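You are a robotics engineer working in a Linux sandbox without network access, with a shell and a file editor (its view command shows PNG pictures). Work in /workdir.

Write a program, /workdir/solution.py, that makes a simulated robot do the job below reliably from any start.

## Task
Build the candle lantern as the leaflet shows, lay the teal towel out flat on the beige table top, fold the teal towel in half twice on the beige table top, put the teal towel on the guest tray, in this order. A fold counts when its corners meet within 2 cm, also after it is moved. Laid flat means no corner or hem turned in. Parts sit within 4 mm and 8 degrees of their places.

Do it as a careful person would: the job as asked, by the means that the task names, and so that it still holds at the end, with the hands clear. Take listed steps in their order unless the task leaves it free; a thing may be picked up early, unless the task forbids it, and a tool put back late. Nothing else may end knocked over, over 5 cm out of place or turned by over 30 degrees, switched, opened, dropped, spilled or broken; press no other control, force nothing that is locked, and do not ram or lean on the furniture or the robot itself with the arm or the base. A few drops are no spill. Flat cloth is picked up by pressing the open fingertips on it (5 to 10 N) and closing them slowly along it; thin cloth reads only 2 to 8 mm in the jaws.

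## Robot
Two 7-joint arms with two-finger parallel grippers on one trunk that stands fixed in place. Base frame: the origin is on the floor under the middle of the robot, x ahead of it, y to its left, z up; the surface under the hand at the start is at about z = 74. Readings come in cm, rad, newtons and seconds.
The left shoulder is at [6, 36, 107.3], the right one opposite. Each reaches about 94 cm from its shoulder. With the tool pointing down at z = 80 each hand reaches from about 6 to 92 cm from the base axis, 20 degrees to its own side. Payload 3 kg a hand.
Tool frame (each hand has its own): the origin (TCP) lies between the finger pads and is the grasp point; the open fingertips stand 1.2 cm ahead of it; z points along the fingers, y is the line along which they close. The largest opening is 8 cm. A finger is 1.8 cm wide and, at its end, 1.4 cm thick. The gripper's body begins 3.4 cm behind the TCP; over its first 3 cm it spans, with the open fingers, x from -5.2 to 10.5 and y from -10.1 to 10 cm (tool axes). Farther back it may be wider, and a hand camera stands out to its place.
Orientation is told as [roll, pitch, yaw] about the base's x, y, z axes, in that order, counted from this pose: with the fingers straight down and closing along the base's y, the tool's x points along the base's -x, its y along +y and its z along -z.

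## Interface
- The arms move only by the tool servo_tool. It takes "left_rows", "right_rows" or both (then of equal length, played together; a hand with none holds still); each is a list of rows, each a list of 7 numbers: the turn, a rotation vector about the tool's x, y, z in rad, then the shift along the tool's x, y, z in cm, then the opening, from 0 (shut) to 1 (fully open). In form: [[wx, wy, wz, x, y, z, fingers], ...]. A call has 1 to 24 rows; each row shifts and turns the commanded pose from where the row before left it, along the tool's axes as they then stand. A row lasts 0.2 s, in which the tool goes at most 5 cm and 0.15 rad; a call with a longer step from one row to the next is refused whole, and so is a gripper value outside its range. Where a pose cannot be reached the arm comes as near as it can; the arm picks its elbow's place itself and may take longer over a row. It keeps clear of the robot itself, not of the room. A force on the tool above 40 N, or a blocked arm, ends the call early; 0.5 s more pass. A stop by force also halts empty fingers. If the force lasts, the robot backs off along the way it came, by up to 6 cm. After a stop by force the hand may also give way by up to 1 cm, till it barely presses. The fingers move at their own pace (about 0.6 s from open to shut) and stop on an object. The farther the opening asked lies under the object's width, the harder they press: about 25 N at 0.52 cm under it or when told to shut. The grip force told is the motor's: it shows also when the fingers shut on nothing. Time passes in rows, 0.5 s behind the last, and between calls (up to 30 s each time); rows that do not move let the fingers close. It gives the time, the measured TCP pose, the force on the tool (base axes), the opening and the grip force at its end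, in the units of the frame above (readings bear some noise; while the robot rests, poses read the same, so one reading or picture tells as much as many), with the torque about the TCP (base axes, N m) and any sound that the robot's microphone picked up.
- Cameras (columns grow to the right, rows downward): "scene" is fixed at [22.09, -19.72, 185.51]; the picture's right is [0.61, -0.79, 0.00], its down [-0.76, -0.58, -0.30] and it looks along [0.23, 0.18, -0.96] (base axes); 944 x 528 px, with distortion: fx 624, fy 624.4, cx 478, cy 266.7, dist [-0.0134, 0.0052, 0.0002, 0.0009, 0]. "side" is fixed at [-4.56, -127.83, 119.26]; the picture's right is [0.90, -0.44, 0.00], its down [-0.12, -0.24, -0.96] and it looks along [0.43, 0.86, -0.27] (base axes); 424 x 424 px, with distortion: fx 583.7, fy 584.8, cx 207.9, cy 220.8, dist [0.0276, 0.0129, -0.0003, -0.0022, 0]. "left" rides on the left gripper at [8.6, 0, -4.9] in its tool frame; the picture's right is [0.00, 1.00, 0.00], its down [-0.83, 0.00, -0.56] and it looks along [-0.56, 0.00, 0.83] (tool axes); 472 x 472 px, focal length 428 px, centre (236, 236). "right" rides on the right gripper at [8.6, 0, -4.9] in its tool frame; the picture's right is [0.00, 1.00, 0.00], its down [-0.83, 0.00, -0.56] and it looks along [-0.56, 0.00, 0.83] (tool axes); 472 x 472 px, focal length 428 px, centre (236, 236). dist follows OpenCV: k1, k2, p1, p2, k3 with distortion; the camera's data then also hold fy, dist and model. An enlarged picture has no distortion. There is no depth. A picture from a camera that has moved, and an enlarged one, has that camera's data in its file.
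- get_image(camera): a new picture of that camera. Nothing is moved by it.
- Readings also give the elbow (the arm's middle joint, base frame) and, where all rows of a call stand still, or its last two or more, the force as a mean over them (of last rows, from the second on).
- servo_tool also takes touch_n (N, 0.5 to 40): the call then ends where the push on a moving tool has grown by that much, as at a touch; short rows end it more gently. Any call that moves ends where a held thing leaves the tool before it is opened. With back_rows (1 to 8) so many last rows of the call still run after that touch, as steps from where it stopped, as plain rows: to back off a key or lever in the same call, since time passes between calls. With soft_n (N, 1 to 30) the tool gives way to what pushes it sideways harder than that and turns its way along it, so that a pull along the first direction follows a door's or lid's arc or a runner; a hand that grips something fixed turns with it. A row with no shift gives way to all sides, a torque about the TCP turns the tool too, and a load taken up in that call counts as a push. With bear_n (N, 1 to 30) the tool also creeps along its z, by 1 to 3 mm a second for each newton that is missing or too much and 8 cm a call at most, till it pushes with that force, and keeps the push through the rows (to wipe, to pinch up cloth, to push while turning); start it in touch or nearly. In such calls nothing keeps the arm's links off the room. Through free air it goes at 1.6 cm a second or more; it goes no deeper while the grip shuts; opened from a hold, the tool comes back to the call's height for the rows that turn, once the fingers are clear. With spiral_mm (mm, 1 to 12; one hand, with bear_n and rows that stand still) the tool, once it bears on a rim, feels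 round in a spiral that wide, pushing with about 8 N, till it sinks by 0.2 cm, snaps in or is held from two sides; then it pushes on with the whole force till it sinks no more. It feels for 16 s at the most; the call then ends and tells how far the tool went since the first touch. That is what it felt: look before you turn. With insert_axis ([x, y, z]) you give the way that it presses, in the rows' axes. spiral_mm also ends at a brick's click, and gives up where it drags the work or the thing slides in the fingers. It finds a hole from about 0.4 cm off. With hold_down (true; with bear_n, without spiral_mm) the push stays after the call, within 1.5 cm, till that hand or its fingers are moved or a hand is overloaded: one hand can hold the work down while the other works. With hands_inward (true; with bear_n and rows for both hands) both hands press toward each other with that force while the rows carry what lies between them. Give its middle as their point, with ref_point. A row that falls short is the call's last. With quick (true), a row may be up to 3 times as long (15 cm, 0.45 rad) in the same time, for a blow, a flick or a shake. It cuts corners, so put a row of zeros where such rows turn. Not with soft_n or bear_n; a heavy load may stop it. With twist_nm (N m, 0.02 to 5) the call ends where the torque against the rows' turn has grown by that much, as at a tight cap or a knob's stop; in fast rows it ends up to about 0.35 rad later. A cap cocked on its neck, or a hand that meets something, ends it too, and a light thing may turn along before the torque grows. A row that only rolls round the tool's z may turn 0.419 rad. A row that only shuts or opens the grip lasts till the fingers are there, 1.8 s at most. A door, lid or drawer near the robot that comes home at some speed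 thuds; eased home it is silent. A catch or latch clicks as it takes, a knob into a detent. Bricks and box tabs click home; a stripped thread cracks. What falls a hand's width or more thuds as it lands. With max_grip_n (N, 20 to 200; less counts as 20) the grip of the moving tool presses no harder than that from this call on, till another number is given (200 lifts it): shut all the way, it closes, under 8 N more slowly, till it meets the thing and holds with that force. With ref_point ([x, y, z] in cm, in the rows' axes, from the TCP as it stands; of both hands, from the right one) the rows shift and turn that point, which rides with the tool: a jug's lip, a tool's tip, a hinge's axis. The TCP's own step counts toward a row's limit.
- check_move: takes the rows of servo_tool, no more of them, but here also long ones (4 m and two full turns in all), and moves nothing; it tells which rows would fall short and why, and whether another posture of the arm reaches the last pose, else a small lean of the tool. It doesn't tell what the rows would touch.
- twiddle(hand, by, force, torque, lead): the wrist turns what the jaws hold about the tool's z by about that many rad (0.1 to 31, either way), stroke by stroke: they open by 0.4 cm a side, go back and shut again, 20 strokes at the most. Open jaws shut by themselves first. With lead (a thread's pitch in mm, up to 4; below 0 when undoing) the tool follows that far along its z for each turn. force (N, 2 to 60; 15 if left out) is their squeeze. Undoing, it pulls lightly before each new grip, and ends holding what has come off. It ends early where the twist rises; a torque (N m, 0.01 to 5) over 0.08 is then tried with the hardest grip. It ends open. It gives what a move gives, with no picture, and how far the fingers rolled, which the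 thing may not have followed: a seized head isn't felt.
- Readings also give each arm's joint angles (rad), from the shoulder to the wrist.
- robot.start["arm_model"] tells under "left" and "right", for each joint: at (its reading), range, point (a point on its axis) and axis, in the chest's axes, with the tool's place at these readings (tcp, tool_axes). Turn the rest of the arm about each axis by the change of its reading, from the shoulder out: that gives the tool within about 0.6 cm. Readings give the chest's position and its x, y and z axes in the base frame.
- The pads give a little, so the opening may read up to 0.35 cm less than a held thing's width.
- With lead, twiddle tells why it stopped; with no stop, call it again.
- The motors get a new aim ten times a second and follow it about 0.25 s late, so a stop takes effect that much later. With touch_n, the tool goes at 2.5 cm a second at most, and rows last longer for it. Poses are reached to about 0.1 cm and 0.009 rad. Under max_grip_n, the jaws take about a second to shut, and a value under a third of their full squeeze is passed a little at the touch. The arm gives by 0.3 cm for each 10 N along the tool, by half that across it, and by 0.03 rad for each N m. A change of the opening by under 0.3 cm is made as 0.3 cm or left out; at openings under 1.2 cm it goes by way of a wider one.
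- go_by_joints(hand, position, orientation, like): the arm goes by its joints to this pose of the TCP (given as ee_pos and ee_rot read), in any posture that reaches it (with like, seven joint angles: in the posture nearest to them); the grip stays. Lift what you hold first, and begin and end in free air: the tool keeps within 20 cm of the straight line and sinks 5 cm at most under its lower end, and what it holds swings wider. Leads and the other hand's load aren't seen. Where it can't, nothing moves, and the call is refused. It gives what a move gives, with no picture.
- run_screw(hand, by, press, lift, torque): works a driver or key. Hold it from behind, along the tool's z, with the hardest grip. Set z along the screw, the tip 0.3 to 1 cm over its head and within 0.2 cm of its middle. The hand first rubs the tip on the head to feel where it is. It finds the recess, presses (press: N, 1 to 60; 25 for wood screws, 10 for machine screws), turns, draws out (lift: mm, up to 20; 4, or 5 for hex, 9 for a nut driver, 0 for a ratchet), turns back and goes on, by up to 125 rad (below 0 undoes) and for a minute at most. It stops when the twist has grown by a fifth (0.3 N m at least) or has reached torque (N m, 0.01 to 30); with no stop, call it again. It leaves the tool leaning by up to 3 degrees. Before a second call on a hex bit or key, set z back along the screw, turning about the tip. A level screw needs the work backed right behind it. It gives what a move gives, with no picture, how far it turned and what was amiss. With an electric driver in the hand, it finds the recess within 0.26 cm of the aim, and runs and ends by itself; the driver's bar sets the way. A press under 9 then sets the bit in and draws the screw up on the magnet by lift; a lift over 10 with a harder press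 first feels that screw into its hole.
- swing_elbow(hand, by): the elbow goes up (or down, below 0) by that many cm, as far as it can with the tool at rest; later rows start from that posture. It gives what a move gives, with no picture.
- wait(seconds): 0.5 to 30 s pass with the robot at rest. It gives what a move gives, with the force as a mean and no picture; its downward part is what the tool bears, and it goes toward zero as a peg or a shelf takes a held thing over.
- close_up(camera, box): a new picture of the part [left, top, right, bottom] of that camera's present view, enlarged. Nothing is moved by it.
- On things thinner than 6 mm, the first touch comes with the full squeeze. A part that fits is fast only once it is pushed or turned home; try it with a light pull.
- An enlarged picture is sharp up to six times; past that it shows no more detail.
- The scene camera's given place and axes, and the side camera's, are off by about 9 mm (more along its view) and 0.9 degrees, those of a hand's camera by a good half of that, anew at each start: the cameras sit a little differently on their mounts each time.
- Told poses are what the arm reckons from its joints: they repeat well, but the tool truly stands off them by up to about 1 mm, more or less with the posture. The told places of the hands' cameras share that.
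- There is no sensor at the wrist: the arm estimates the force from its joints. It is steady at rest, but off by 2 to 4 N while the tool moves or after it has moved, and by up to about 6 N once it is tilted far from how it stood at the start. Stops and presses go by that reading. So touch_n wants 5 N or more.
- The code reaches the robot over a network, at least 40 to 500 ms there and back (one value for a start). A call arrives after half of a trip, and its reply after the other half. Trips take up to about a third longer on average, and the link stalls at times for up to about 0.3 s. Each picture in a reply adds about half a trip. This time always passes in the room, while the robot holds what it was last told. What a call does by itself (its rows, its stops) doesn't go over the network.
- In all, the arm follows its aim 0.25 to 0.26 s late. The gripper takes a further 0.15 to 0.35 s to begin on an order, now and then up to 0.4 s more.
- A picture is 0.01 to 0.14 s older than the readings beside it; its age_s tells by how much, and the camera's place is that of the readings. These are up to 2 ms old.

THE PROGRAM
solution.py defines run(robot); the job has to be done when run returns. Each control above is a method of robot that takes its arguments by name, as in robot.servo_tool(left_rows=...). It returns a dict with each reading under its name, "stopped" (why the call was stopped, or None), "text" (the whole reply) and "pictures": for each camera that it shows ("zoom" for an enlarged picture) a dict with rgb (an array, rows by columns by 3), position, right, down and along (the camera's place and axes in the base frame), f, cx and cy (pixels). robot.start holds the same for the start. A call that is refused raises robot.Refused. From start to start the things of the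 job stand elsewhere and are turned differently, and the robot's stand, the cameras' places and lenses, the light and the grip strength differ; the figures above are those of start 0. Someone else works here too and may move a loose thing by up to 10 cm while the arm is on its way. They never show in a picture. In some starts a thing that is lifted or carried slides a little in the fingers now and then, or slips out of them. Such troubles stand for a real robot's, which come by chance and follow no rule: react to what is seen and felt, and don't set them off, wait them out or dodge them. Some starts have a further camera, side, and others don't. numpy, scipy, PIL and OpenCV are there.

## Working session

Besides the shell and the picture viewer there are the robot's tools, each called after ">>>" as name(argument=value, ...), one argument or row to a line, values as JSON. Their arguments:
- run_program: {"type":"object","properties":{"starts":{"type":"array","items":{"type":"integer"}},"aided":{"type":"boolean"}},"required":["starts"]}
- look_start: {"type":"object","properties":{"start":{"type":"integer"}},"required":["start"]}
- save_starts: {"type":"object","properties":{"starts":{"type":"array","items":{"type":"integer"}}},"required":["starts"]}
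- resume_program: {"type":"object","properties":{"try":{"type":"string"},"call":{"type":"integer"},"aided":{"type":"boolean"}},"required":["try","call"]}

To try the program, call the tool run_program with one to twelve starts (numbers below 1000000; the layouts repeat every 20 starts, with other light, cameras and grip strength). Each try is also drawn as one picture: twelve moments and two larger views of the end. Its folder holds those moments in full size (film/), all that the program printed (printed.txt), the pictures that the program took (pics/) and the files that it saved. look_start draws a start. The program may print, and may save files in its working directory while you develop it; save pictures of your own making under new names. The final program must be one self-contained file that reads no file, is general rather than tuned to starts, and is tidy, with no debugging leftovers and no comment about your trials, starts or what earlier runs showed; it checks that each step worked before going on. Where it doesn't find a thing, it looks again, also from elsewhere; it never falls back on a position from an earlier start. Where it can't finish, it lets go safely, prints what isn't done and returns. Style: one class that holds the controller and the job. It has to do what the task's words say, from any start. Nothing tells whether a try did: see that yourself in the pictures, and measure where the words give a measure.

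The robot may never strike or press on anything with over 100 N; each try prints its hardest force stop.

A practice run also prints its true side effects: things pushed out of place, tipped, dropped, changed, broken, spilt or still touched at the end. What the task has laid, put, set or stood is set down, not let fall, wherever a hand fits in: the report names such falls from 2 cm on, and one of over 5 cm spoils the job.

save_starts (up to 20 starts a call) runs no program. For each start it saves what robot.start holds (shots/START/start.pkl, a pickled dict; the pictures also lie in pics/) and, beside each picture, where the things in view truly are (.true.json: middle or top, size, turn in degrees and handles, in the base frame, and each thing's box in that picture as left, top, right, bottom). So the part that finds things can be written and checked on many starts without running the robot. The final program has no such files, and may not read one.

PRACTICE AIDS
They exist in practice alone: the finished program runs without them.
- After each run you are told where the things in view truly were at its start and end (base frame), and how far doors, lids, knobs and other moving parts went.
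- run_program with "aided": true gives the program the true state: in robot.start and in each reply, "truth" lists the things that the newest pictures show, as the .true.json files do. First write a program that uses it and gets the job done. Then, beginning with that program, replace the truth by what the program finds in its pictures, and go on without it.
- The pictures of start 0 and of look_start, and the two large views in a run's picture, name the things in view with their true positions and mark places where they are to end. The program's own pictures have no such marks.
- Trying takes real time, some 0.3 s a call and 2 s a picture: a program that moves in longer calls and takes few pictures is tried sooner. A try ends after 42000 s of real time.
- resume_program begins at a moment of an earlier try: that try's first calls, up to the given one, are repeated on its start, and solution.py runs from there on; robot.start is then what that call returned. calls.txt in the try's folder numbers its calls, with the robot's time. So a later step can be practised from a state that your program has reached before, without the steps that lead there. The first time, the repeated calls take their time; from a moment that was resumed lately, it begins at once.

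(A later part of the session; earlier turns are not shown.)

```bash
cd /workdir; sed -n 420,790p src/main.py
```

```text
            row, column = np.unravel_index(scores.argmax(), scores.shape)
            if scores.max() > best[0]:
                best = scores.max(), vec(GRID_X[2 * row], GRID_Y[2 * column]), back
        if best[0] > least:
            self.leaflet = Record(foot=best[1], back=best[2])

    def find_parts(self, names, views):
        """Finds standing parts by their rims, which agree between the views only at the right height."""
        ground = lattice(np.arange(self.near + 1, self.near + 58, 0.3), np.arange(-62, self.wall, 0.3))
        shape = (len(np.unique(ground[:, 0])), -1)
        angles = np.linspace(0, 2 * math.pi, 20, endpoint=False)
        depth, side = ((ground - self.leaflet.foot) @ np.c_[self.leaflet.back, across(self.leaflet.back)]).T
        barred = (np.linalg.norm(ground - self.pocket[:2], axis=1) < 5) | ((depth > -1) & (np.abs(side) < LEAFLET.width / 2))
        found = {}
        for name in names:
            part = PARTS[name]
            centres = np.c_[ground, np.full(len(ground), TABLE + part.height)]
            total, count = np.zeros(len(ground)), np.zeros(len(ground))
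            for view in views:
                inner = ndimage.minimum_filter(view.free, 41, mode="constant")
                column, row = np.clip(self.pixels(view, centres), 0, len(inner) - 1).astype(int).T
                seen = inner[row, column] > 0
                if seen.any():
                    scores = np.zeros(len(ground))
                    scores[seen] = self.ring_scores(view, part.radii[:1], centres[seen], angles)
                    total += seen * np.log(ndimage.maximum_filter(scores.reshape(shape), 3).ravel() + 0.02)
                    count += seen
            scores = np.exp((total + math.log(0.4)) / (count + 1))
            scores[(count < 2) | barred] = 0
            for other, foot in {**self.places, **found}.items():
                if other in found or other not in names:
                    scores[np.linalg.norm(ground - foot[:2], axis=1) < 4] = 0
            if scores.max() > 0.5:
                found[name] = above(ground[scores.argmax()], 0)
        self.places.update(found)
        return found

    def part_views(self):
        """Views of the left part of the table, where the lantern's parts are laid out."""
        left = min(self.wall - 22, 43)
        spots = [(20, left - 14), (20, left), (32, left - 3), (32, left - 17)]
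        return list(self.views_from("left", [self.overlook("left", (self.near + x, y), 52, 0.45) for x, y in spots]))

    def survey(self):
        """Finds the tray, the table's edges, the leaflet and the parts, and calibrates both cameras."""
        self.travel({"left": self.viewpoint(above((46, 28), 0), 56, 0.5)})
        far_view = self.find_tray()
        self.find_edges([self.look("left")])
        views = self.part_views()
        self.find_edges(views)
        for shift, least in ((0, 0.6), (8, 0.55), (-8, 0.45)):
            spot = self.near + 34 + shift, self.tray.middle[1] + 26
            views += self.views_from("right", [self.overlook("right", spot, 52, 0.3)])
            self.find_leaflet(views, least)
            if self.leaflet:
                break
        else:
            raise RuntimeError("the leaflet was not found")
        self.find_parts(list(PARTS), views[:4])
        for _ in range(3):
            poses = [self.viewpoint(self.pocket, *stance)
                     for stance in ((19, 0.4, 0), (10, 0, 0), (13, 0, 1.3), (18, 0, 0.2), (13, 0, -1.5))]
            poses = [pose for pose in poses if self.strain("right", *pose[:2]) < 1]
            if self.calibrate("right", POCKET.radii, self.pocket, [far_view, *self.views_from("right", poses)]):
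                break
            far_view = self.find_tray()
        else:
            raise RuntimeError("the tray's pocket was not found")
        self.find_tray()
        self.park("right")
        for name in sorted(self.places, key=lambda name: np.linalg.norm(self.places[name][:2] - (55, 25))):
            rim = self.places[name] + (0, 0, PARTS[name].height)
            poses = [self.viewpoint(rim, 20, *stance) for stance in ((0.2, -1.0), (0.2, 0), (0.2, 1.0), (0, 0.5))]
            poses = [pose for pose in poses if self.strain("left", *pose[:2]) < 1 and self.room(*pose[:2]) > 2]
            if len(poses) > 2 and self.calibrate("left", PARTS[name].radii, rim, list(self.views_from("left", poses[:3]))):
                break

    def find_towel(self, view, height=0.4):
        """The towel's outline in a view: its points, area and rectangle, and its tips, sharpest first."""
        red, blue, _, seen = self.chart(view, height)
        mask = ndimage.binary_opening(seen & (red + blue / 2 < -0.15) & (red < -0.2))
        mask = largest(ndimage.binary_fill_holes(ndimage.binary_closing(mask, iterations=2)))
        points = cells(mask)
        if len(points) * CELL ** 2 < 15:
            return None
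        disc = cv2.getStructuringElement(cv2.MORPH_ELLIPSE, (25, 25)).astype(np.float32)
        angles = 360 * cv2.filter2D((mask | ~seen).astype(np.float32), -1, disc / disc.sum())
        rim = mask & ~ndimage.binary_erosion(mask) & (angles < max(155, angles[mask].min() + 10))
        tips = []
        for angle, point in sorted(zip(angles[rim], cells(rim)), key=lambda pair: pair[0]):
            if all(np.linalg.norm(point - tip.point) > 2.6 for tip in tips):
                inward = unit(points[np.linalg.norm(points - point, axis=1) < 4.5].mean(0) - point)
                tips.append(Record(point=point, inward=inward, angle=float(angle)))
        return Record(points=points, area=len(points) * CELL ** 2, tips=tips, box=rectangle(points), view=view,
                      whole=not (ndimage.binary_dilation(mask, iterations=3) & ~seen).any())

    def hem_score(self, view, start, end):
        """The share of the way between two points along which the view shows an unbroken hem."""
        shares, offsets = lattice(np.linspace(0.08, 0.92, 50), np.arange(-2.5, 2.55, 0.1)).T
        points = start + np.outer(shares, end - start) + np.outer(offsets, unit(across(end - start)))
        pixels = self.pixels(view, np.c_[points, np.full(len(points), TABLE + 0.8)]).reshape(50, -1, 2)
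        strip = cv2.remap(view.tint, pixels, None, cv2.INTER_LINEAR)
        steps = np.linalg.norm(ndimage.gaussian_filter(strip, (0.8, 1, 0), order=(0, 1, 0)), axis=2)
        best = np.zeros(steps.shape[1])
        for row in np.clip(steps / 0.02 - 0.5, 0, 1):
            best = ndimage.maximum_filter1d(best, 5) + row
        return best.max() / len(steps)

    # ------------------------------------------------------------------ the lantern

    def sight_ring(self, hand, radii, guess, axes):
        """Hovers over a ring and measures its centre, always from the same place in the tool's axes."""
        for _ in range(3):
            self.travel({hand: (guess - axes @ (2.5, 0, 13), axes)})
            view = self.look(hand)
            centre, score = self.fit_ring(view, radii, guess, 2.0)
            if score < 0.45:
                return None, view
            if np.linalg.norm(centre - guess) < 0.8:
                break
            guess = centre
        return centre, view

    def foot_offset(self, view, name):
        """How far along the tool's x a held part's foot stands, by the arc that faces the camera."""
        part, (position, axes) = PARTS[name], self.pose[view.hand]
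        angles = heading(axes[:, 0]) + np.linspace(-1.15, 1.15, 48)
        foot, score = self.fit_ring(view, part.radii[:1], position - (0, 0, part.grip), 0.9, angles=angles)
        return (foot - position)[:2] @ axes[:2, 0] if score > 0.4 else None

    def search(self, name):
        """Looks for a part that is not where it was: round that place, then all over the table."""
        sweeps = [("left", [(self.near + x, self.wall - y) for x in (10, 24, 36) for y in (22, 38)]),
                  ("right", [(self.near + x, self.tray.middle[1] + y) for y in (44, 22, 2) for x in (10, 24, 36)])]
        if name in self.last_seen:
            spot = self.last_seen.pop(name)[:2]
            spot[1] = min(spot[1], self.wall - 20)
            sweeps.insert(0, ("left" if spot[1] > 5 else "right", spot + [(0, -6), (0, 5), (9, 0)]))
        for hand, spots in sweeps:
            self.park(OTHER[hand])
            poses = [self.overlook(hand, (max(x, 40), y), 50, 0.45 if x > 36 else 0.7) for x, y in spots]
            if self.find_parts([name], list(self.views_from(hand, poses))):
                return
        raise RuntimeError(f"the {name} was not found standing")

    def part_stance(self, hand, name, foot, pitches):
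        yaws = {yaw: 0.4 * abs(yaw) for yaw in np.arange(-1.8, 1.81, 0.2)}
        return self.stance(hand, foot + (0, 0, PARTS[name].grip), yaws, pitches, ignore=name)

    def pick(self, hand, name):
        """Takes a part by its sides and lifts it gently. It looks twice on the way down."""
        part, foot = PARTS[name], self.places[name]
        stance = self.part_stance(hand, name, foot, (0, 0.15, 0.3, 0.45, -0.15) if hand == "left" else (0,))
        self.opening[hand] = OPEN
        rim, _ = self.sight_ring(hand, part.radii, foot + (0, 0, part.height), stance.axes)
        if rim is not None:
            self.move({hand: [(rim + (0, 0, 6),), (rim + (0, 0, 3),)]}, 3)
            nearer, score = self.fit_ring(self.look(hand), part.radii, rim, 1.0)
        if rim is None or score < 0.4 or np.linalg.norm(nearer - rim) > 0.6:
            self.last_seen[name] = self.places.pop(name)
            raise RuntimeError(f"the {name} is no longer where it was")
        self.places[name] = foot = rim - (0, 0, part.height)
        grip = foot + (0, 0, part.grip)
        if self.move({hand: [(grip,)]}, 0.5, touch_n=9) and self.at(hand)[2] > grip[2] + 0.4:
            raise RuntimeError(f"the fingers met something on the way down to the {name}")
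        self.fingers([hand], [0])
        if not -0.6 < self.gap(hand) - 2 * part.radii[0] < 0.3:
            raise RuntimeError(f"the fingers missed the {name}")
        self.held[hand] = name
        expected = (foot - self.at(hand))[:2] @ self.pose[hand][1][:2, 0]
        seen = self.foot_offset(self.look(hand), name) if hand == "right" else None
        self.rise([hand], 8, 1.0)
        del self.places[name]
        return Record(pitch=stance.pitch, bias=seen - expected if seen is not None and abs(seen - expected) < 0.35 else 0)

    def free_spot(self, hands):
        """A place on the table, away from the other things, that these hands reach."""
        def freedom(xy):
            gaps = [np.linalg.norm(xy - foot[:2]) - 9 for foot in self.places.values()]
            gaps.append(np.linalg.norm(self.heap - xy, axis=1).min() - 5)
            gaps += [4 - 2 * self.strain(hand, above(xy, height), attitude()) for hand in hands for height in (3, 20)]
            return min(gaps) - 0.02 * np.linalg.norm(xy - self.at(hands[0])[:2]) - 0.2 * max(0, xy[1] - 14)

        spots = lattice(self.near + np.arange(7, 29, 2), np.arange(self.tray.middle[1] + 20, self.wall - 14, 2))
        return above(max(spots, key=freedom), 0)

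    def set_down(self, hand, foot, pitch=0.0):
        name = self.held[hand]
        grip = foot + (0, 0, PARTS[name].grip)
        axes = self.part_stance(hand, name, foot, (pitch,)).axes
        self.travel({hand: (grip + (0, 0, 9), axes)})
        self.move({hand: [(grip + (0, 0, 1.5),)]}, 3)
        self.move({hand: [(grip - (0, 0, 0.6),)]}, 0.3, touch_n=6)
        self.fingers([hand], [OPEN])
        self.held[hand], self.places[name] = None, foot
        self.rise([hand], 12)

    def insert(self, name, bias):
        """Lowers the held part into its seat, lets go once it is home, and checks how it stands."""
        part, cup = PARTS[name], PARTS["cup"]
        radii, height = (POCKET.radii, POCKET.height) if name == "cup" else (cup.radii, cup.seat + cup.height)
        axes = attitude()
        self.travel({"right": (above(self.pocket[:2] - 14 * self.tray.axis + (0, 15), part.grip + 9), axes)})
        for _ in range(4):
            target, view = self.sight_ring("right", radii, above(self.pocket, height), axes)
            if target is None:
                raise RuntimeError(f"the seat of the {name} is no longer where it was")
            self.pocket = above(target, POCKET.height)
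            offset = self.foot_offset(view, name)
            if offset is None or abs(offset - bias) > 0.7:
                raise RuntimeError(f"the {name} has slid in the fingers")
            home = above(target - (offset - bias) * axes[:, 0], part.seat + part.grip)
            self.move({"right": [(above(home, part.lip + part.grip + 3),), (above(home, part.lip + part.grip + 1),)]}, 2.5)
            self.move({"right": [(home - (0, 0, 0.5),)]}, 0.4, touch_n=6)
            if 0.35 < self.at("right")[2] - home[2] < 2.3:
                self.fingers(["right"], [0, 0], bear_n=8, spiral_mm=3)
            if abs(self.at("right")[2] - home[2]) < 0.35:
                break
            self.rise(["right"], part.lip + 1, 1.5)
        else:
            raise RuntimeError(f"the {name} does not go into its seat")
        self.fingers(["right"], [OPEN])
        self.held["right"], self.places[name] = None, above(target, part.seat)
        self.move({"right": [(above(self.at("right"), part.seat + part.height + 3),)]}, 2)
        if not self.seated(name):
            raise RuntimeError(f"the {name} does not stand in its seat")
        del self.places[name]

    def seated(self, name):
        part = PARTS[name]
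        rim, _ = self.sight_ring("right", part.radii, above(self.pocket, part.seat + part.height), attitude())
        return rim is not None and np.linalg.norm((rim - self.pocket)[:2]) < 0.55

    def build_lantern(self):
        self.survey()
        self.heap = self.look_at_towel().points[::20]
        for name in PARTS:
            for _ in range(6):
                try:
                    if name not in self.places:
                        self.search(name)
                    if self.strain("right", self.places[name] + (3, 3, 20), attitude()) > 0:
                        self.park("right")
                        pitch = self.pick("left", name).pitch
                        self.set_down("left", self.free_spot(HANDS), pitch)
                    self.park("left")
                    self.insert(name, self.pick("right", name).bias)
                    break
                except RuntimeError as trouble:
                    print(f"Setback: {trouble}")
                    self.let_go()
                    self.park("left")
                    self.find_tray()
            else:
                raise RuntimeError(f"the {name} could not be put in its place")

    # ------------------------------------------------------------------ handling cloth

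    @property
    def bench(self):
        """The free stretch of table between the tray, the leaflet and the robot."""
        right = self.tray.middle[1] + (np.abs(self.tray.axis) @ (TRAY.width, TRAY.length)) / 2
        ends = [self.leaflet.foot + side * LEAFLET.width / 2 * across(self.leaflet.back) for side in (-1, 1)]
        return Record(near=max(self.near + 1.3, 25.5), far=min(end[0] for end in ends), middle=max(0, right + 29.5))

    def look_at_towel(self, spot=None, height=58):
        """Looks for the towel with the right hand, moving on till it sees all of it."""
        self.park("left")
        middle = vec(max(self.near + 16.5, 42), self.bench.middle)
        spots = [middle if spot is None else spot, middle + (8, -25), middle + (8, 15), self.tray.middle]
        towel = None
        for _ in range(4):
            self.travel({"right": self.overlook("right", spots.pop(0) + (0.11 * height, 0), height, 0.4)})
            towel = self.find_towel(self.look("right")) or towel
            if towel and towel.whole:
                break
            if towel:
                spots.insert(0, towel.box.middle)
                height = 60
        if not towel:
            raise RuntimeError("the towel was not found")
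        return towel

    def pinch(self, grips, opening, layers=1, start=5.3, outward=None):
        """Presses the open fingertips on the cloth and closes them slowly along it; grips maps each hand
        to a spot and its axes. Returns the hands that came up empty.

        With outward, the spot is that of the inner fingertip, which stays there while the outer one,
        set lower, comes from beyond the hem and so takes all the layers.
        """
        def pose(hand, gap, height):
            spot, axes = grips[hand]
            point = above(spot, height)
            if outward is not None:
                sign = np.sign(axes[:2, 1] @ outward)
                axes = tilted(axes, sign * axes[:2, 1], min(0.25, 0.3 * layers / gap))
                point += sign * axes[:, 1] * gap / 2
            return on_tips(point, axes, gap)

        self.move({hand: [pose(hand, opening, start + 3), pose(hand, opening, start)] for hand in grips}, 3)
        if any(np.linalg.norm(self.at(hand) - pose(hand, opening, start)[0]) > 1 for hand in grips):
            raise RuntimeError("the towel lies out of reach")
        resting = np.mean([self.state[hand + "_wrist_force"][2] for hand in grips])
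        self.move({hand: [pose(hand, opening, 0.3 * layers + (0.1 if outward is None else -0.2))] for hand in grips},
                  0.5, touch_n=8)
        gaps = [opening] * 2 + list(np.arange(opening, 0.7 + 0.45 * layers, -0.36))
        while gaps:
            steps = {}
            for hand in grips:
                height = self.at(hand)[2] - pose(hand, gaps[0], 0)[0][2]
                steps[hand] = [pose(hand, gap, height) for gap in gaps] + [(*pose(hand, gaps[-1] - 0.4, height)[:2], 0)] * 2
            if not self.play(steps, bear_n=10 + float(np.clip(resting - 0.5, -1.5, 2.5))):
                break
            gaps = [gap for gap in gaps[1:] if gap < max(map(self.gap, grips)) - 0.1]
        else:
            self.fingers(grips, [0, 0])
        for hand in grips:
            self.held[hand] = "towel"
        goals = {hand: [(self.at(hand) + (0, 0, 2.0),)] for hand in grips}
        try:
            self.move(goals, 1.5)
        except RuntimeError:
            self.move(goals, 1.5)
        missed = [hand for hand in grips if self.gap(hand) < 0.15]
        for hand in missed:
            self.held[hand] = None
        return missed

    def check_hold(self, hands, least=0.1):
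        if any(self.gap(hand) < least for hand in hands):
            raise RuntimeError("the towel slipped out of the fingers")

    def release(self, hands, opening=4.0, still=None):
        """Opens the fingers slowly; with still, the finger that lies that way stays where it is."""
        steps = {}
        for hand in hands:
            position, axes = self.pose[hand]
            shift = 0 if still is None else -axes[:, 1] * np.sign(axes[:2, 1] @ still) / 2
            steps[hand] = [(position + shift * (gap - self.gap(hand)) + (0, 0, 0.03 * row), axes, gap)
                           for row, gap in enumerate(np.linspace(self.gap(hand) + 0.8, opening, 7), 1)]
            self.held[hand] = None
        self.play(steps)

    def turn_out(self, way, opening):
        """Lets go of a hem that has curled back, and sweeps it over with the trailing fingers."""
        self.release(HANDS, opening, way)
        sweep = ((opening / 2 + 0.5, 0.1), (opening / 2 + 3.7, 2.3), (opening / 2 + 3.7, 8))
        self.move({hand: [(self.at(hand) + (*(ahead * way), up), tilted(self.pose[hand][1], -way, 0.1)) for ahead, up in sweep]
                   for hand in HANDS}, 2)

    # ------------------------------------------------------------------ laying the towel flat

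    def tip_grip(self, hand, tip, closing, inset=3.2, turn=0.0):
        """Where and how to pinch a tip, the fingers closing about along the given direction."""
        xy = tip.point + inset * tip.inward
        yaws = {}
        for flip, (skew, cost) in itertools.product((-1, 1), ((0, 0), (-0.4, 1), (0.4, 1), (-0.8, 2), (0.8, 2), (1.57, 3))):
            yaw = wrap(heading(closing) + flip * math.pi / 2 + skew)
            later = SIDE[hand] * wrap(yaw + turn)
            yaws[yaw] = cost + 0.5 * abs(later + 0.6) + 3 * max(0, later - 1.4, -2.2 - later)
        stance = self.stance(hand, above(xy, 1.6), yaws)
        stance.xy = xy
        return stance

    def take_tip(self, hand, tip, crosswise=False):
        """Pinches a tip of the towel after a closer look; returns the way the cloth ran from it."""
        for attempt in range(4):
            grip = self.tip_grip(hand, tip, across(tip.inward) if crosswise else tip.inward)
            self.travel({hand: (above(tip.point + 2 * tip.inward, 16), grip.axes, OPEN)})
            towel = self.find_towel(self.look(hand))
            tips = [seen for seen in (towel.tips if towel else []) if np.linalg.norm(seen.point - tip.point) < 4 + attempt]
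```

```bash
cd /workdir; sed -n 790,1135p src/main.py
```

```text
            tips = [seen for seen in (towel.tips if towel else []) if np.linalg.norm(seen.point - tip.point) < 4 + attempt]
            if tips:
                tip = min(tips, key=lambda seen: np.linalg.norm(seen.point - tip.point) + seen.angle / 30)
            elif not towel or np.linalg.norm(towel.points - tip.point - 3 * tip.inward, axis=1).min() > 1:
                break
            grip = self.tip_grip(hand, tip, across(tip.inward) if crosswise else tip.inward, 3.2 + 0.6 * attempt)
            if not self.pinch({hand: (grip.xy, grip.axes)}, 6.0 if attempt or crosswise else 5.0):
                return wrap(heading(tip.inward) - grip.yaw)
            crosswise = not crosswise
        raise RuntimeError("a tip of the towel could not be pinched")

    def stretch(self, span, yaws):
        """Lifts the towel with both hands and draws it taut; returns how far apart the hands are."""
        bench = self.bench
        x = max(bench.near + 23, 53)
        self.move({hand: [(above(self.at(hand), max(12, self.at(hand)[2] - TABLE)),),
                          (above((x, bench.middle + SIDE[hand] * span / 2), 34), attitude(yaws[hand]))]
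                   for hand in HANDS})
        for _ in range(3):
            self.check_hold(HANDS)
            self.move({hand: [(above((x, bench.middle + SIDE[hand] * 27), 34),)] for hand in HANDS}, 0.5, touch_n=5)
            span = self.at("left")[1] - self.at("right")[1]
            if span > 53 or self.state["right_wrist_force"][1] - self.state["left_wrist_force"][1] > 4:
                break
        self.check_hold(HANDS)
        return span

    def spread(self, span, yaws, length, margin):
        """Lays the towel, which hangs so long from both hands, on the bench from the far side to the near.
        Its hem meets the table in motion, so that it trails out. margin is the cloth in the fingers."""
        bench = self.bench
        end = bench.near + margin
        run = min(length + 8, bench.far + 0.3 - end)

        def path(hand, points):
            y = bench.middle + SIDE[hand] * span / 2
            axes = self.stance(hand, above((end, y), 2.4), {yaws[hand]: 0}).axes
            return [(above((end + back, y), height), axes) for back, height in points]

        self.move({hand: path(hand, [(run, length + 1.2)]) for hand in HANDS}, 3)
        self.note(self.robot.wait(seconds=1.5))
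        self.check_hold(HANDS)
        curve = [(run - 3, length + 0.2), (run - 11, length - 2.7), (0.42 * run, 0.6 * length), (3.5, 4.4), (0, 2.4)]
        self.move({hand: path(hand, curve) for hand in HANDS}, 4.8)

    def trail(self, hand):
        """Hangs the towel from one hand and draws its end along the table; returns the tip of that end."""
        free, side = OTHER[hand], SIDE[hand]
        x, y = max(self.near + 18, 47), self.bench.middle
        for top, low in ((58, 22), (34, 9)):
            self.park(free)
            self.move({hand: [(above((x, y - side * 8), top), attitude(0, -0.04 * low))]})
            self.note(self.robot.wait(seconds=0.5))
            self.move({hand: [(above((x, y + side * 6), (top + low) / 2), attitude(0, -0.027 * low)),
                              (above((x, y + side * 27), low), attitude())],
                       free: [(), self.viewpoint(above((x, y - side * 6), 0), 40, 0.3)]})
            self.check_hold([hand])
            tail = self.find_towel(self.look(free))
            tip = min(tail.tips, key=lambda tip: side * tip.point[1], default=None) if tail else None
            if tip and side * (tip.point[1] - y) < 5:
                return tip
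        raise RuntimeError("the towel's hanging end was not found")

    def spread_by_diagonal(self, towel, skip):
        """Hangs the towel by a tip and takes the tip that hangs lowest, till both are opposite corners.

        A square tip is likely a true corner. So are those that trailed when the towel was last laid, and
        of a folded towel the near left one. skip passes over tips that were tried in vain.
        """
        folded = towel.area > 0.85 * towel.box.length * towel.box.width
        liking = vec(-0.2, 0.2) if folded else vec(0.12 * (towel.area > 450), 0)

        def hand_for(tip):
            return "left" if tip.point[1] > self.bench.middle + 4 else "right"

        def cost(tip):
            return abs(tip.angle - 105) / 25 + self.tip_grip(hand_for(tip), tip, tip.inward).cost - liking @ tip.point

        tip = sorted(towel.tips, key=cost)[skip % len(towel.tips)]
        hand = hand_for(tip)
        self.park(OTHER[hand])
        runs = {hand: self.take_tip(hand, tip)}
        self.rise([hand], 6)
        for hangs in range(1, 5):
            free, side = OTHER[hand], SIDE[hand]
            if self.held[free]:
                self.move({hand: [(self.at(hand) + (0, 0, 6),)], free: [(self.at(free) + (0, side * 6, -8),)]}, 3)
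                self.release([free], 5.0)
                self.move({free: [(self.at(free) + (0, -side * 8, 6),)]})
            runs[free] = self.take_tip(free, self.trail(hand), crosswise=True)
            yaws = {key: float(np.clip(wrap(-SIDE[key] * math.pi / 2 - runs[key]), -1.5, 1.5)) for key in HANDS}
            span = self.stretch(np.linalg.norm(self.at("left") - self.at("right")), yaws)
            if span > (47, 45, 40, 0)[hangs - 1]:
                break
            hand = free
        self.spread(span - 4, yaws, 25.5, 5.0)
        self.release(HANDS)
        self.rise(HANDS, 8)

    def square_tips(self, towel):
        """For each corner of the towel's rectangle, nearest first, the square tip that lies in it, or None."""
        box = towel.box
        corners = [box.middle + a * box.length / 2 * box.axis + b * box.width / 2 * across(box.axis)
                   for a in (-1, 1) for b in (-1, 1)]
        return [next((tip for tip in towel.tips if tip.angle < 131 and np.linalg.norm(tip.point - corner) < 3), None)
                for corner in sorted(corners, key=lambda corner: corner[0])]

    def long_edge(self, towel):
        """A long edge to lift the towel by, with a grip for each end; or None.

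        That is the near edge if it lies clean. Else it is the farthest one that shows from end to end,
        for one that runs under other cloth would wrap the towel round itself.
        """
        pairs, way = itertools.combinations(towel.tips, 2), 1
        near_tips = self.square_tips(towel)[:2]
        if all(near_tips) and towel.area > 0.9 * TOWEL.length * TOWEL.width and towel.box.width > TOWEL.width - 0.3:
            pairs, way = [near_tips], -1
        choices = []
        for pair in pairs:
            right, left = sorted(pair, key=lambda tip: tip.point[1])
            edge = left.point - right.point
            misfit, outward = np.linalg.norm(edge) - TOWEL.length, -way * unit(across(edge))
            behind = np.sum((towel.points - left.point) @ outward < 0) * CELL ** 2
            if edge[1] < 25 or not -7 < misfit < 2.5 or behind < 200 or min(left.angle, right.angle) > 135:
                continue
            score = self.hem_score(towel.view, right.point, left.point)
            if score > 0.66:
                tips, turn = {"left": left, "right": right}, math.pi / 2 - heading(edge)
                grips = {hand: self.tip_grip(hand, tips[hand], outward, turn=turn) for hand in HANDS}
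                cost = abs(misfit) / 2 - 8 * score + sum(max(0, tip.angle - 112) / 15 - 0.2 * tip.point[0] for tip in pair)
                choices.append(Record(cost=cost, tips=tips, grips=grips, turn=turn, outward=outward))
        return min(choices, key=lambda choice: choice.cost, default=None)

    def spread_by_edge(self, edge):
        missed, margin = HANDS, 3.6 if TUNE.scoop else 4.8
        self.travel({hand: (above(grip.xy, 15), grip.axes, 5.0) for hand, grip in edge.grips.items()})
        for extra in (0, 0.9, 1.8):
            spots = {hand: edge.grips[hand].xy + extra * edge.tips[hand].inward for hand in missed}
            if TUNE.scoop and not extra:
                missed = self.pinch({hand: (spots[hand] - 0.3 * edge.tips[hand].inward - 1.5 * edge.outward, edge.grips[hand].axes)
                                     for hand in missed}, 4.4, 1, 3.3, edge.outward)
            else:
                missed = self.pinch({hand: (spots[hand], edge.grips[hand].axes) for hand in missed}, 5.0 + extra / 2, start=3.3)
            if not missed:
                break
        else:
            raise RuntimeError("a corner of the towel could not be pinched")
        yaws = {hand: wrap(grip.yaw + edge.turn) for hand, grip in edge.grips.items()}
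        span = self.stretch(min(np.linalg.norm(self.at("left") - self.at("right")), 36), yaws)
        self.spread(span - (1.2 if span < 45 else 4), yaws, TOWEL.width + 1.7 - margin, margin)
        if edge.outward[0] > 0:
            self.turn_out(vec(-1, 0), TUNE.free)
        else:
            self.release(HANDS, 6.0, vec(1, 0))
            self.rise(HANDS, 8)

    def lies_flat(self, towel):
        """Whether the outline is that of the whole towel, with four square corners, all on the table."""
        return (all(self.square_tips(towel)) and towel.area > 0.962 * TOWEL.length * TOWEL.width
                and abs(towel.box.axis[1]) > 0.85 and towel.points[:, 0].min() > self.near - 0.6)

    def flatten(self):
        """Spreads the towel till it lies flat; returns its outline."""
        lifts = setbacks = 0
        for _ in range(24):
            try:
                towel = self.look_at_towel()
                if self.lies_flat(towel):
                    return towel
                edge = self.long_edge(towel) if lifts < 6 and setbacks < 2 else None
                lifts = lifts + 1 if edge else 0
                if edge:
                    self.spread_by_edge(edge)
                else:
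                    self.spread_by_diagonal(towel, setbacks)
                setbacks = 0
            except RuntimeError as trouble:
                print(f"Setback: {trouble}")
                setbacks += 1
                self.let_go()
        raise RuntimeError("the towel could not be laid flat")

    # ------------------------------------------------------------------ folding the towel

    @staticmethod
    def leftward(towel):
        """The axis of the towel's rectangle that points most to the left."""
        axis = max((towel.box.axis, across(towel.box.axis)), key=lambda axis: abs(axis[1]))
        return axis * np.sign(axis[1])

    @staticmethod
    def crossing(towel, axis, along):
        """The two ends of a cut across the towel, so far along an axis from its middle; the right one first."""
        lengthwise, crosswise = ((towel.points - towel.box.middle) @ np.c_[axis, across(axis)]).T
        cut = crosswise[np.abs(lengthwise - along) < 1]
        if not len(cut):
            raise RuntimeError("the towel's outline has a gap")
        return towel.box.middle + along * axis + np.outer(np.percentile(cut, (0.5, 99.5)), across(axis))

    def check_fold(self, towel, length, width):
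        if not (-2 < towel.box.length - length < 3 and -1.5 < towel.box.width - width < 3
                and towel.area > 0.85 * towel.box.length * towel.box.width):
            raise RuntimeError(f"the folded towel measures {towel.box.length:.1f} by {towel.box.width:.1f} cm")

    def first_fold(self, towel):
        """Lifts the towel by its short midline, so that it hangs double, and lays it down to the right.

        The next fold will push the inner layer out by its own thickness. To share that between both
        pairs of corners, the wrists lean apart here, which sets the upper layer a little nearer.
        """
        outward, reach = -across(self.leftward(towel)), TOWEL.width / 2 - 3.2
        x = max(self.near + 16.5, 42.5, min(self.bench.far - 21.5, 54))
        y = max(self.tray.middle[1] + 28.5, -13, 36 - math.sqrt(max(0, 77 ** 2 - (x + reach - 6) ** 2)))
        spots = {hand: self.crossing(towel, outward, SIDE[hand] * reach).mean(0) + 0.3 * across(outward) for hand in HANDS}
        lean = max((0.05, 0.15, 0.25), key=lambda pitch: pitch - self.strain("left", above(spots["left"] + (1, -3), 2), attitude(0, pitch)))
        pitches, rolls = {"left": lean, "right": lean - 0.35}, {"left": TUNE.far, "right": -TUNE.near}
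        grips = {hand: (spots[hand], attitude(heading(outward) + TUNE.psi, pitches[hand])) for hand in HANDS}

        def paths(points):
            return {hand: [(above((x + SIDE[hand] * reach, y + back), height),
                            tilted(attitude(TUNE.psi, pitches[hand]), vec(0, 1), np.clip(rolls[hand], -most, most)))
                           for back, height, most in points] for hand in HANDS}

        self.travel({hand: (above(xy, 18) + (0, 6 * SIDE[hand], 0), axes, 6.0) for hand, (xy, axes) in grips.items()})
        if self.pinch(grips, 6.0, start=2.0):
            raise RuntimeError("the towel's midline could not be pinched")
        self.move(paths([(towel.box.middle[1] - y, 12, 0), (towel.box.middle[1] - y + 2, 25, 0.5), (26, 24, 1.2)]), 3)
        self.note(self.robot.wait(seconds=1.5))
        self.check_hold(HANDS)
        self.move(paths([(23, 22.5, 1.2), (15, 19.7, 1.2), (10, 13.3, 1.0), (5, 7.5, 0.7), (2, 4.6, 0.35), (0, 3, 0.2)]), 4.8)
        self.release(HANDS)
        self.rise(HANDS, 8)
        half = self.look_at_towel(vec(x + 2, y + 10), 50)
        self.check_fold(half, TOWEL.width, TOWEL.length / 2)
        return half

    def second_fold(self, half):
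        """Takes both layers at the far edge and turns them over, kept taut, onto the near edge."""
        axis = self.leftward(half)
        edge = np.array([self.crossing(half, axis, along)[0] for along in np.linspace(-5, 8, 6)])
        axis = unit(vec(np.polyfit(edge[:, 1], edge[:, 0], 1)[0], 1))
        outward, grips, hems = -across(axis), {}, {}
        for hand in HANDS:
            along = (half.box.middle - edge.mean(0)) @ axis + SIDE[hand] * (half.box.width / 2 - 3.2)
            spot = edge.mean(0) + along * axis
            grips[hand] = spot - TUNE.margin * outward, attitude(heading(outward) - SIDE[hand] * math.pi / 2, -0.25)
            hems[hand] = spot - TOWEL.width * outward
        self.travel({hand: (above(xy, 16), axes, TUNE.margin + 0.8) for hand, (xy, axes) in grips.items()})
        self.pinch(grips, TUNE.margin + 0.8, 2, 2.8, outward)
        self.check_hold(HANDS, 0.45)
        first, last = TOWEL.width - TUNE.margin + 0.4, TUNE.end + TUNE.margin - 4.6
        arc = [(last + (first - last) * (1 + math.cos(angle)) / 2, 1.2 + (TUNE.apex - 1.2) * math.sin(angle))
               for angle in np.linspace(0.4, 2.8, 8)] + [(last, 2.8)]
        self.move({hand: [on_tips(above(hems[hand] + ahead * outward, height), grips[hand][1]) for ahead, height in arc]
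                   for hand in HANDS}, 2.8)
        self.check_hold(HANDS, 0.3)
        self.turn_out(-outward, TUNE.gape)
        packet = self.look_at_towel((hems["left"] + hems["right"]) / 2 + 7 * outward, 42)
        self.check_fold(packet, TOWEL.length / 2, TOWEL.width / 2)
        return packet

    def put_on_tray(self, packet):
        """Takes the folded towel by its last fold and draws it, fold first, over the rim into the tray."""
        axis, side = self.leftward(packet), across(self.tray.axis)
        outward, yaw = -across(axis), heading(axis)
        spot = self.crossing(packet, axis, 0.3)[0] - 5.5 * outward
        self.travel({"right": (above(spot, 16), attitude(yaw), 6.3)})
        self.pinch({"right": (spot, attitude(yaw))}, 6.3, 4, 4.0, outward)
        self.check_hold(["right"], 0.7)
        start, square = self.at("right")[:2], heading(self.tray.axis)
        bay = self.tray.middle + TRAY.bay * self.tray.axis
        turn = [(start + (4, -3), 5, yaw - 0.4, 0.1), (start + (5, -9), 5, yaw - 1, 0.2), (start + (4, -15), 5.5, square, 0.25)]
        enter = [(bay + back * side, height, square, lean)
                 for back, height, lean in ((21, 6, 0.3), (17, 8.5, 0.5), (3, 8.5, 0.5), (-1.5, 7.5, 0.5), (-2.4, 5, 0))]
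        self.move({"right": [(above(xy, height), tilted(attitude(yaw), across(vec(math.cos(yaw), math.sin(yaw))), lean))
                             for xy, height, yaw, lean in turn + enter]}, 1.8)
        self.check_hold(["right"], 0.5)
        self.move({"right": [(above(self.at("right"), 3.4),)]}, 0.5, touch_n=6)
        self.release(["right"], 6.5, side)
        self.rise(["right"], 8, 2)
        packet = self.look_at_towel(bay, 42)
        self.check_fold(packet, TOWEL.length / 2, TOWEL.width / 2)
        if np.any(np.abs((packet.points - bay) @ np.c_[self.tray.axis, side]).max(0) > vec(*TRAY.bay_size) / 2 + 1.5):
            raise RuntimeError("the towel does not lie within the tray")

    def serve_towel(self):
        for _ in range(4):
            towel = self.flatten()
            try:
                self.put_on_tray(self.second_fold(self.first_fold(towel)))
                return
            except RuntimeError as trouble:
                print(f"Setback: {trouble}")
                self.let_go()
        raise RuntimeError("the towel could not be folded and laid on the tray")

    # ------------------------------------------------------------------ the job

    def lay_down(self, hand):
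        """Lays whatever a hand holds on a free part of the table."""
        if self.held[hand] in PARTS:
            self.set_down(hand, self.free_spot([hand]), math.asin(self.pose[hand][1][2, 0]))
            return
        x, y = max(self.near + 14, 46), self.bench.middle
        self.travel({hand: (above((x, y - 6 * SIDE[hand]), 26), attitude())})
        self.move({hand: [(above((x, y + 12 * SIDE[hand]), 9),)]}, 3)
        self.move({hand: [(above(self.at(hand), 4),)]}, 0.5, touch_n=8)
        self.release([hand])

    def let_go(self):
        """Sets down whatever the hands still hold and takes them clear."""
        for hand in HANDS:
            if self.gap(hand) < 0.1:
                if self.held[hand] in PARTS:
                    self.last_seen[self.held[hand]] = self.at(hand)
                self.held[hand] = None
        if all(self.held.values()):
            self.held["left"] = None
        for hand in sorted(HANDS, key=lambda hand: bool(self.held[hand])):
            for _ in range(3):
                try:
                    if self.held[hand]:
                        self.lay_down(hand)
                    if self.gap(hand) < OPEN - 2:
                        self.fingers([hand], [min(OPEN, self.gap(hand) + 3)])
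                    self.park(hand)
                    break
                except (RuntimeError, self.robot.Refused) as trouble:
                    print(f"Setback: {trouble}")

    def run(self):
        steps = [("the lantern", self.build_lantern), ("the towel", self.serve_towel)]
        while steps:
            try:
                steps[0][1]()
                steps.pop(0)
            except (RuntimeError, self.robot.Refused) as trouble:
                print(f"Not done: {' and '.join(name for name, _ in steps)} ({trouble}).")
                self.let_go()
                return
        self.park("right")
        print("Done: the lantern is built and the folded towel lies on the tray.")


def run(robot):
    Job(robot).run()
```

```bash
cd /workdir; cat dev/spy.py dev/b1.py; cat tools/go.sh tools/build.sh; cat tools/mock.py
```

```text
# ---------------- development logging ----------------
import sys as _sys, pickle as _pickle, traceback as _tb, time as _time
_CAP=620
def _f(x,n=2):
    if isinstance(x,(float,np.floating)): return f'{x:.{n}f}'
    if isinstance(x,np.ndarray): return '['+' '.join(_f(float(v),n) for v in x.ravel())+']' if x.size<=8 else '#'
    if isinstance(x,Record):
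        if hasattr(x,'picture'): return f'v{x.n}'
        if hasattr(x,'area'): return f'towel(area {x.area:.0f} {x.box.length:.1f}x{x.box.width:.1f} at {_f(x.box.middle,1)} ax {_f(x.box.axis)} {"" if x.whole else "CUT "}tips '+' '.join(f'{_f(t.point,0)}{t.angle:.0f}' for t in x.tips[:7])+')'
        return '('+' '.join(f'{k}={_f(v,n)}' for k,v in vars(x).items() if k not in('axes','grips','tips','view'))+')'
    if isinstance(x,dict): return '{'+' '.join(f'{str(k)[:3]}:{_f(v,n)}' for k,v in x.items())+'}'
    if isinstance(x,(list,tuple)): return '('+' '.join(_f(v,n) for v in x[:8])+')'
    return str(x)
class _Spy:
    def __init__(s,r):
        s.r=r; s.start=r.start; s.Refused=r.Refused; s.truth={}; s.n=0; s.calls=0; s.take(r.start); s.stack=[]; s.job=None; s.arm=open('arm.txt','w')
    def take(s,x):
        for t in x.get('truth') or []: s.truth[t['name']+('_top' if 'top' in t else '')]=t
    def __getattr__(s,name):
        def call(**k):
            if s.job.state['t']>_CAP: raise TimeoutError('cap')
            s.calls+=1; x=getattr(s.r,name)(**k); s.take(x)
            if 'left_elbow' in x: print(s.calls,x['t'],s.stack[-1:],*[x[h+q] for h in HANDS for q in('_ee_pos','_elbow','_wrist_force','_finger_gap')],x['left_joint angles'],file=s.arm,flush=True)
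            if name=='get_image':
                s.n+=1; p=dict(x['pictures'][k['camera']]); tag=s.stack[-2] if len(s.stack)>1 else 'x'
                _pickle.dump((p,x.get('truth'),{**{a:b for a,b in s.job.state.items() if a not in('pictures','truth','arm_model')},'hand':k['camera'],'mount':dict(s.job.mount),'wood':dict(s.job.wood)}),open(f'p{s.n:03d}_{tag}_{k["camera"][0]}.pkl','wb'))
            elif x.get('stopped') and 'as was asked' not in x['stopped']: print(f'   !! #{s.calls} {x["stopped"][:110]}')
            return x
        return call
def _tw(spy):
    t=spy.truth.get('teal towel',{}); K=np.array(t.get('own_corners') or [])
    if not len(K): return ''
    return ' '.join(_f(k-[0,0,74],1) for k in K)+f" open {t.get('lies_open')}"
def _wrap(name,truth=None,pose=False):
    fn=getattr(Job,name)
    def w(self,*a,**k):
        spy=self.robot; spy.stack.append(name); out='?'
        try:
            r=fn(self,*a,**k); out=_f(r); 
            if name=='look': r.n=spy.n
            return r
        except RuntimeError as e: out='RAISED '+str(e)[:60]; raise
        finally:
            spy.stack.pop()
            if name!='look':
                st=self.state; ex=truth(self,spy,*a) if truth else ''
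                if pose: ex+=' | '+' '.join(f"{h[0].upper()}{_f(np.array(st[h+'_ee_pos']),1)} g{st[h+'_finger_gap']} f{_f(np.array(st[h+'_wrist_force']),0)}" for h in HANDS if self.at(h)[2]<110 or self.held[h])
                print(f"{st['t']:.0f}s #{spy.calls} {' '*len(spy.stack)}{name} {' '.join(_f(x,1) for x in a if isinstance(x,(str,float)) or hasattr(x,'picture'))} -> {out} {ex}",flush=True)
    setattr(Job,name,w)
_N={'cup':'brass candle cup','candle':'votive candle','chimney':'amber glass chimney'}
def _tp(spy,n):
    t=spy.truth.get(_N.get(n,n)); return f"T{t['centre']} tilt {t.get('tilt')} yaw {t.get('yaw')}" if t else ''
_fl=Job.look
def _look(self,hand):
    spy=self.robot; spy.stack.append('look'); v=_fl(self,hand); spy.stack.pop(); v.n=spy.n; return v
Job.look=_look
_wrap('find_tray',lambda j,s:_f(j.tray)+_tp(s,'guest tray'))
_wrap('find_edges',lambda j,s,v:f"near {j.near:.1f} wall {j.wall:.1f} T{s.truth.get('beige table top_top',{}).get('top')}")
_wrap('find_leaflet',lambda j,s,*v:_f(j.leaflet)+_tp(s,'leaflet'))
_wrap('find_parts',lambda j,s,n,v:' '.join(_tp(s,k).split(' tilt')[0] for k in n))
_wrap('calibrate',lambda j,s,h,*a:_f(j.mount[h],3))
_wrap('foot_offset'); _wrap('sight_ring'); _wrap('search'); _wrap('free_spot'); _wrap('part_views'); _wrap('survey')
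_wrap('pick',lambda j,s,h,n:_tp(s,n),True); _wrap('set_down',None,True); _wrap('insert',lambda j,s,n,b:_tp(s,n)+_tp(s,'guest tray'),True)
_wrap('look_at_towel',lambda j,s,*a:f'v{s.n} T '+_tw(s)); _wrap('pinch',lambda j,s,*a:_tw(s),True); _wrap('take_tip'); _wrap('stretch',None,True); _wrap('spread',lambda j,s,*a:_tw(s),True); _wrap('turn_out',lambda j,s,*a:_tw(s),True); _wrap('release',lambda j,s,*a:_tw(s),True); _wrap('raise_elbow',lambda j,s:str(j.state['left_elbow']))
for _n in('trail','long_edge','lies_flat','spread_by_diagonal','spread_by_edge','first_fold','second_fold','put_on_tray','let_go','seated'): _wrap(_n)
_fg=Job.fingers
def _fingers(self,hands,op,**o):
    p=self.at('right').copy(); r=_fg(self,hands,op,**o)
    if 'spiral_mm' in o: print('   SPIRAL from',_f(p),'by',_f(self.at('right')-p))
    return r
Job.fingers=_fingers
_mv=Job.move
def _move(self,paths,*a,**o):
    r=_mv(self,paths,*a,**o)
    for h,p in paths.items():
        g=[w[0] for w in p if len(w) and w[0] is not None]
        if g and 'touch_n' not in o and np.linalg.norm(g[-1]-self.at(h))>1: print('   SHORT',h,self.robot.stack[-1:],_f(g[-1],1),_f(self.at(h),1),self.state[h+'_joint angles'])
    if self.state['left_elbow'][1]>(self.wall or 60)-9: print('   ELBOW',self.state['left_elbow'])
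    return r
Job.move=_move
_LAY={61.33:0,64.05:1,62.8:2,56.39:3,51.23:4,55.45:5,56.58:6,61.77:7,47.97:8,50.57:9,60.44:10,56.5:11,63.5:12,52.71:13,64.25:14,55.01:15,53.52:16,52.31:17,56.28:18,60.8:19}
def _layout(j): return _LAY.get(j.robot.start['left_ee_pos'][0],-1)
def _job(j): j.run()
def run(robot):
    out=_sys.stdout; _sys.stdout=open('log.txt','w'); spy=_Spy(robot); j=spy.job=Job(spy); t0=_time.time()
    try: _job(j)
    except Exception: _tb.print_exc(file=_sys.stdout)
    print('END',j.state['t'],'real',int(_time.time()-t0)); _sys.stdout.close(); _sys.stdout=out
import os, random, json
_CAP=960
_R=random.Random(os.urandom(8))
def _K(j): return np.array(j.robot.truth.get('teal towel',{}).get('own_corners',np.zeros((4,3))))-[0,0,74]
def _rec(j,tag,**k): print('DATA',json.dumps(dict(tag=tag,t=j.state['t'],v=j.robot.n,K=_K(j).round(2).tolist(),**k)),flush=True)
def _draw(R): TUNE.__dict__.update(psi=R.uniform(-.2,-.08),near=R.uniform(.45,.65),far=R.uniform(.2,.7),margin=R.choice([4.2,4.6,4.6,5.0]),end=R.uniform(4.2,5.8),apex=R.uniform(9.8,11.4),gape=R.choice([3.2,5.5]))
_se=Job.spread_by_edge
def _edge(self,edge):
    TUNE.scoop=_R.choice([0,1]); TUNE.free=_R.choice([2.4,6]); print('VARIANT',TUNE.scoop,TUNE.free,'far' if edge.outward[0]>0 else 'near'); return _se(self,edge)
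Job.spread_by_edge=_edge
def _job(j):
    j.build_lantern()
    while True:
        _draw(_R); towel=j.flatten(); _rec(j,'flat',**{k:round(v,2) for k,v in vars(TUNE).items() if k not in('scoop','free')})
        globals()['_CAP']=max(_CAP,min(j.state['t']+130,1040))
        try:
            try: half=j.first_fold(towel)
            finally: _rec(j,'half')
            try: p=j.second_fold(half)
            finally: _rec(j,'packet')
            K=_K(j)[:,:2]
            if j.state['t']>660 or max(np.linalg.norm(a-b) for a in K for b in K)<2.8 or _R.random()<.4:
                try: j.put_on_tray(p)
                finally: _rec(j,'tray')
        except RuntimeError as e:
            print('Setback:',e); j.let_go()
        if j.state['t']>790: return
# go.sh "layout stage" files... : mock, then build with a fresh stamp
cd /workdir; M=$1; shift
echo "_STAMP=$(date +%s)" > dev/stamp.py; sh tools/build.sh dev/stamp.py "$@" && python3 tools/mock.py $M; grep -A12 Traceback /tmp/mock/log.txt; tail -2 /tmp/mock/log.txt | cut -c1-160
echo "_STAMP=1$(date +%s)" > dev/stamp.py; sh tools/build.sh dev/stamp.py "$@"
cd /workdir; cat src/main.py dev/spy.py "$@" > solution.py
# crude kinematic stand-in with a painter's renderer, to catch crashes before a real run
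import pickle,json,glob,sys,runpy,os,numpy as np,cv2,math
from scipy.spatial.transform import Rotation as Rot
R0=np.diag([-1.,1.,-1.]); A=lambda *a:np.array(a,float)
class Refused(Exception): pass
PP={'brass candle cup':(2.9,2.2,(150,100,20)),'votive candle':(1.85,5.2,(215,205,180)),'amber glass chimney':(2.6,8.4,(170,90,30))}
class M:
    Refused=Refused
    def __init__(s,i):
        s.start=pickle.load(open(f'/workdir/shots/{i}/start.pkl','rb')); s.r={k:v for k,v in s.start.items() if k!='pictures'}
        T={t['name']+('_top' if 'top' in t else ''):t for f in glob.glob(f'/workdir/shots/{i}/pics/*.true.json') for t in json.load(open(f))['things']}
        s.cx,s.cy=T['beige table top_top']['top'][:2]; s.leaf=T['leaflet']; s.p={n:A(*T[n]['centre'][:2],74) for n in PP}; s.h={}; s.cloth=set()
        c=A(*T['teal towel']['centre'][:2]); s.tw=c+A((-9,-9),(-3,0),(-11,10),(0,6),(9,10),(8,-10)); s.stage=int(sys.argv[2]) if len(sys.argv)>2 else 0
        s.fail=set(map(int,sys.argv[3:])); s.ng=0
    def pose(s,h): return np.array(s.r[h+'_ee_pos']),Rot.from_euler('xyz',s.r[h+'_ee_rot']).as_matrix()@R0
    def servo_tool(s,**k):
        rel=None; s.r['stopped']=None
        for h in('left','right'):
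            p,R=s.pose(h); rows=k.get(h+'_rows') or []; assert len(rows)<=24; json.dumps(k)
            for w in rows:
                q=3 if k.get("quick") else 1; assert np.linalg.norm(w[:3])<=0.15*q and np.linalg.norm(w[3:6])<=5*q and 0<=w[6]<=1,w
                p=p+R@w[3:6]; R=R@Rot.from_rotvec(w[:3]).as_matrix(); g=w[6]*8
                if h in s.h:
                    n,o=s.h[h]; fl=74+(0 if p[1]>s.cy-22 else {2.9:.6,1.85:1,2.6:.95}[PP[n][0]]); p[2]=max(p[2],fl-o[2]); s.p[n]=p+o
                    if g>2*PP[n][0]: del s.h[h]
                    else: g=2*PP[n][0]
                elif h in s.cloth:
                    if g>2: s.cloth.discard(h); rel=p
                    else: g=1.6
                elif g==0 and s.r[h+'_finger_gap']>0:
                    s.ng+=1; n=min(PP,key=lambda n:np.linalg.norm(s.p[n][:2]-p[:2]))
                    if s.ng in s.fail: pass
                    elif np.linalg.norm(s.p[n][:2]-p[:2])<1 and 'bear_n' not in k: s.h[h]=(n,s.p[n]-p); g=2*PP[n][0]
                    elif p[2]<79: s.cloth.add(h); g=1.6
                s.r[h+'_finger_gap']=round(g,2)
            s.r[h+'_ee_pos']=[round(float(x),2) for x in p]; s.r[h+'_ee_rot']=list(Rot.from_matrix(R@R0).as_euler('xyz'))
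        if rel is not None and not s.cloth:
            s.stage+=1; x=rel[0]; y=(s.r['left_ee_pos'][1]+s.r['right_ee_pos'][1])/2; B=lambda x,y,a,b:A((x,y),(x+a,y),(x+a,y+b),(x,y+b))
            s.tw=[0,A((x,y-26.7),(x+24.6,y-10.4),(x+17.7,y),(x+24.6,y+10.4),(x,y+26.7)),B(x-4,y-22.3,29.5,44.6),B(x-3.2,y,29.5,22.5),B(x-4,y-11.2,15.5,22.5),B(x-11,rel[1]-5,22.5,15)][min(s.stage,5)]
        s.r['t']+=0.5+0.2*len(k.get('left_rows') or k.get('right_rows')); return dict(s.r)
    def swing_elbow(s,**k): return dict(s.r)
    def wait(s,seconds): return dict(s.r)
    def go_by_joints(s,hand,position,orientation,like=None):
        s.r[hand+"_ee_pos"]=list(position); s.r[hand+"_ee_rot"]=list(orientation); return dict(s.r)
    def get_image(s,camera):
        c=dict(s.start['pictures'][camera])
        if camera not in('left','right'): return {'pictures':{camera:c}}
        p,R=s.pose(camera); c.update(position=p+R@[8.6,0,-4.9],right=R@[0,1,0],down=R@[-.828,0,-.561],along=R@[-.561,0,.828]); im=np.full((472,472,3),(110,100,85),np.uint8)
        def poly(P,col):
            d=(np.array(P,float)-c['position'])@np.array([c['right'],c['down'],c['along']]).T; o=[]
            for a,b in zip(d,np.roll(d,-1,0)):
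                if a[2]>1: o.append(a)
                if (a[2]>1)!=(b[2]>1): o.append(a+(b-a)*(1-a[2])/(b[2]-a[2]))
            if len(o)>2: o=np.array(o); cv2.fillPoly(im,[np.int32(16*(236+427.6*o[:,:2]/o[:,2:]))],col,cv2.LINE_AA,4)
        box=lambda x,y,a,b,z:[(x-a,y-b,z),(x+a,y-b,z),(x+a,y+b,z),(x-a,y+b,z)]; an=np.linspace(0,6.283,48); disc=lambda q,r:q+np.c_[r*np.cos(an),r*np.sin(an),0*an]
        poly(box(s.cx,s.cy,35,65,74),(195,160,112)); a=math.radians(s.leaf['yaw']+90); n=A(math.cos(a),math.sin(a),0); t=A(-n[1],n[0],0); F=A(*s.leaf['centre'][:2],74)-9.65*n; U=14*n+A(0,0,26.5)
        poly([F-21*t,F+21*t,F+21*t+U,F-21*t+U],(200,195,180)); poly(box(s.cx-13,s.cy-34.5,17.5,11,76.2),(95,64,47)); poly(disc(A(s.cx+.5,s.cy-34.5,75.55),2.975),(60,40,30))
        poly(np.c_[s.tw,np.full(len(s.tw),74.4)],(100,130,115))
        if s.stage==1: poly(np.c_[[s.tw[0],s.tw[0]+(.3,0),s.tw[3]+(-.3,-1),s.tw[3]+(-.6,-1)],np.full(4,74.8)],(70,95,85))
        for n,(r,H,col) in PP.items():
            for z in np.linspace(0,H,25): poly(disc(s.p[n]+[0,0,z],r),tuple(int(v*.7) for v in col))
            poly(disc(s.p[n]+[0,0,H],r),col)
            if r>2: poly(disc(s.p[n]+[0,0,H],r-.24),tuple(int(v*.6) for v in col))
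        c['rgb']=im; return {**({'truth':[{'name':'teal towel','own_corners':[[67.6,22.5,74.3],[38.3,22.3,74.3],[38.6,-22.3,74.3],[68.1,-22,74.3]]}]} if os.environ.get('TRUTH') else {}),'pictures':{camera:c},'stopped':None,'text':''}
os.makedirs('/tmp/mock',exist_ok=True); os.chdir('/tmp/mock'); os.system('rm -f p*.pkl')
runpy.run_path(os.environ.get('SOL','/workdir/solution.py'))['run'](M(int(sys.argv[1])))
```

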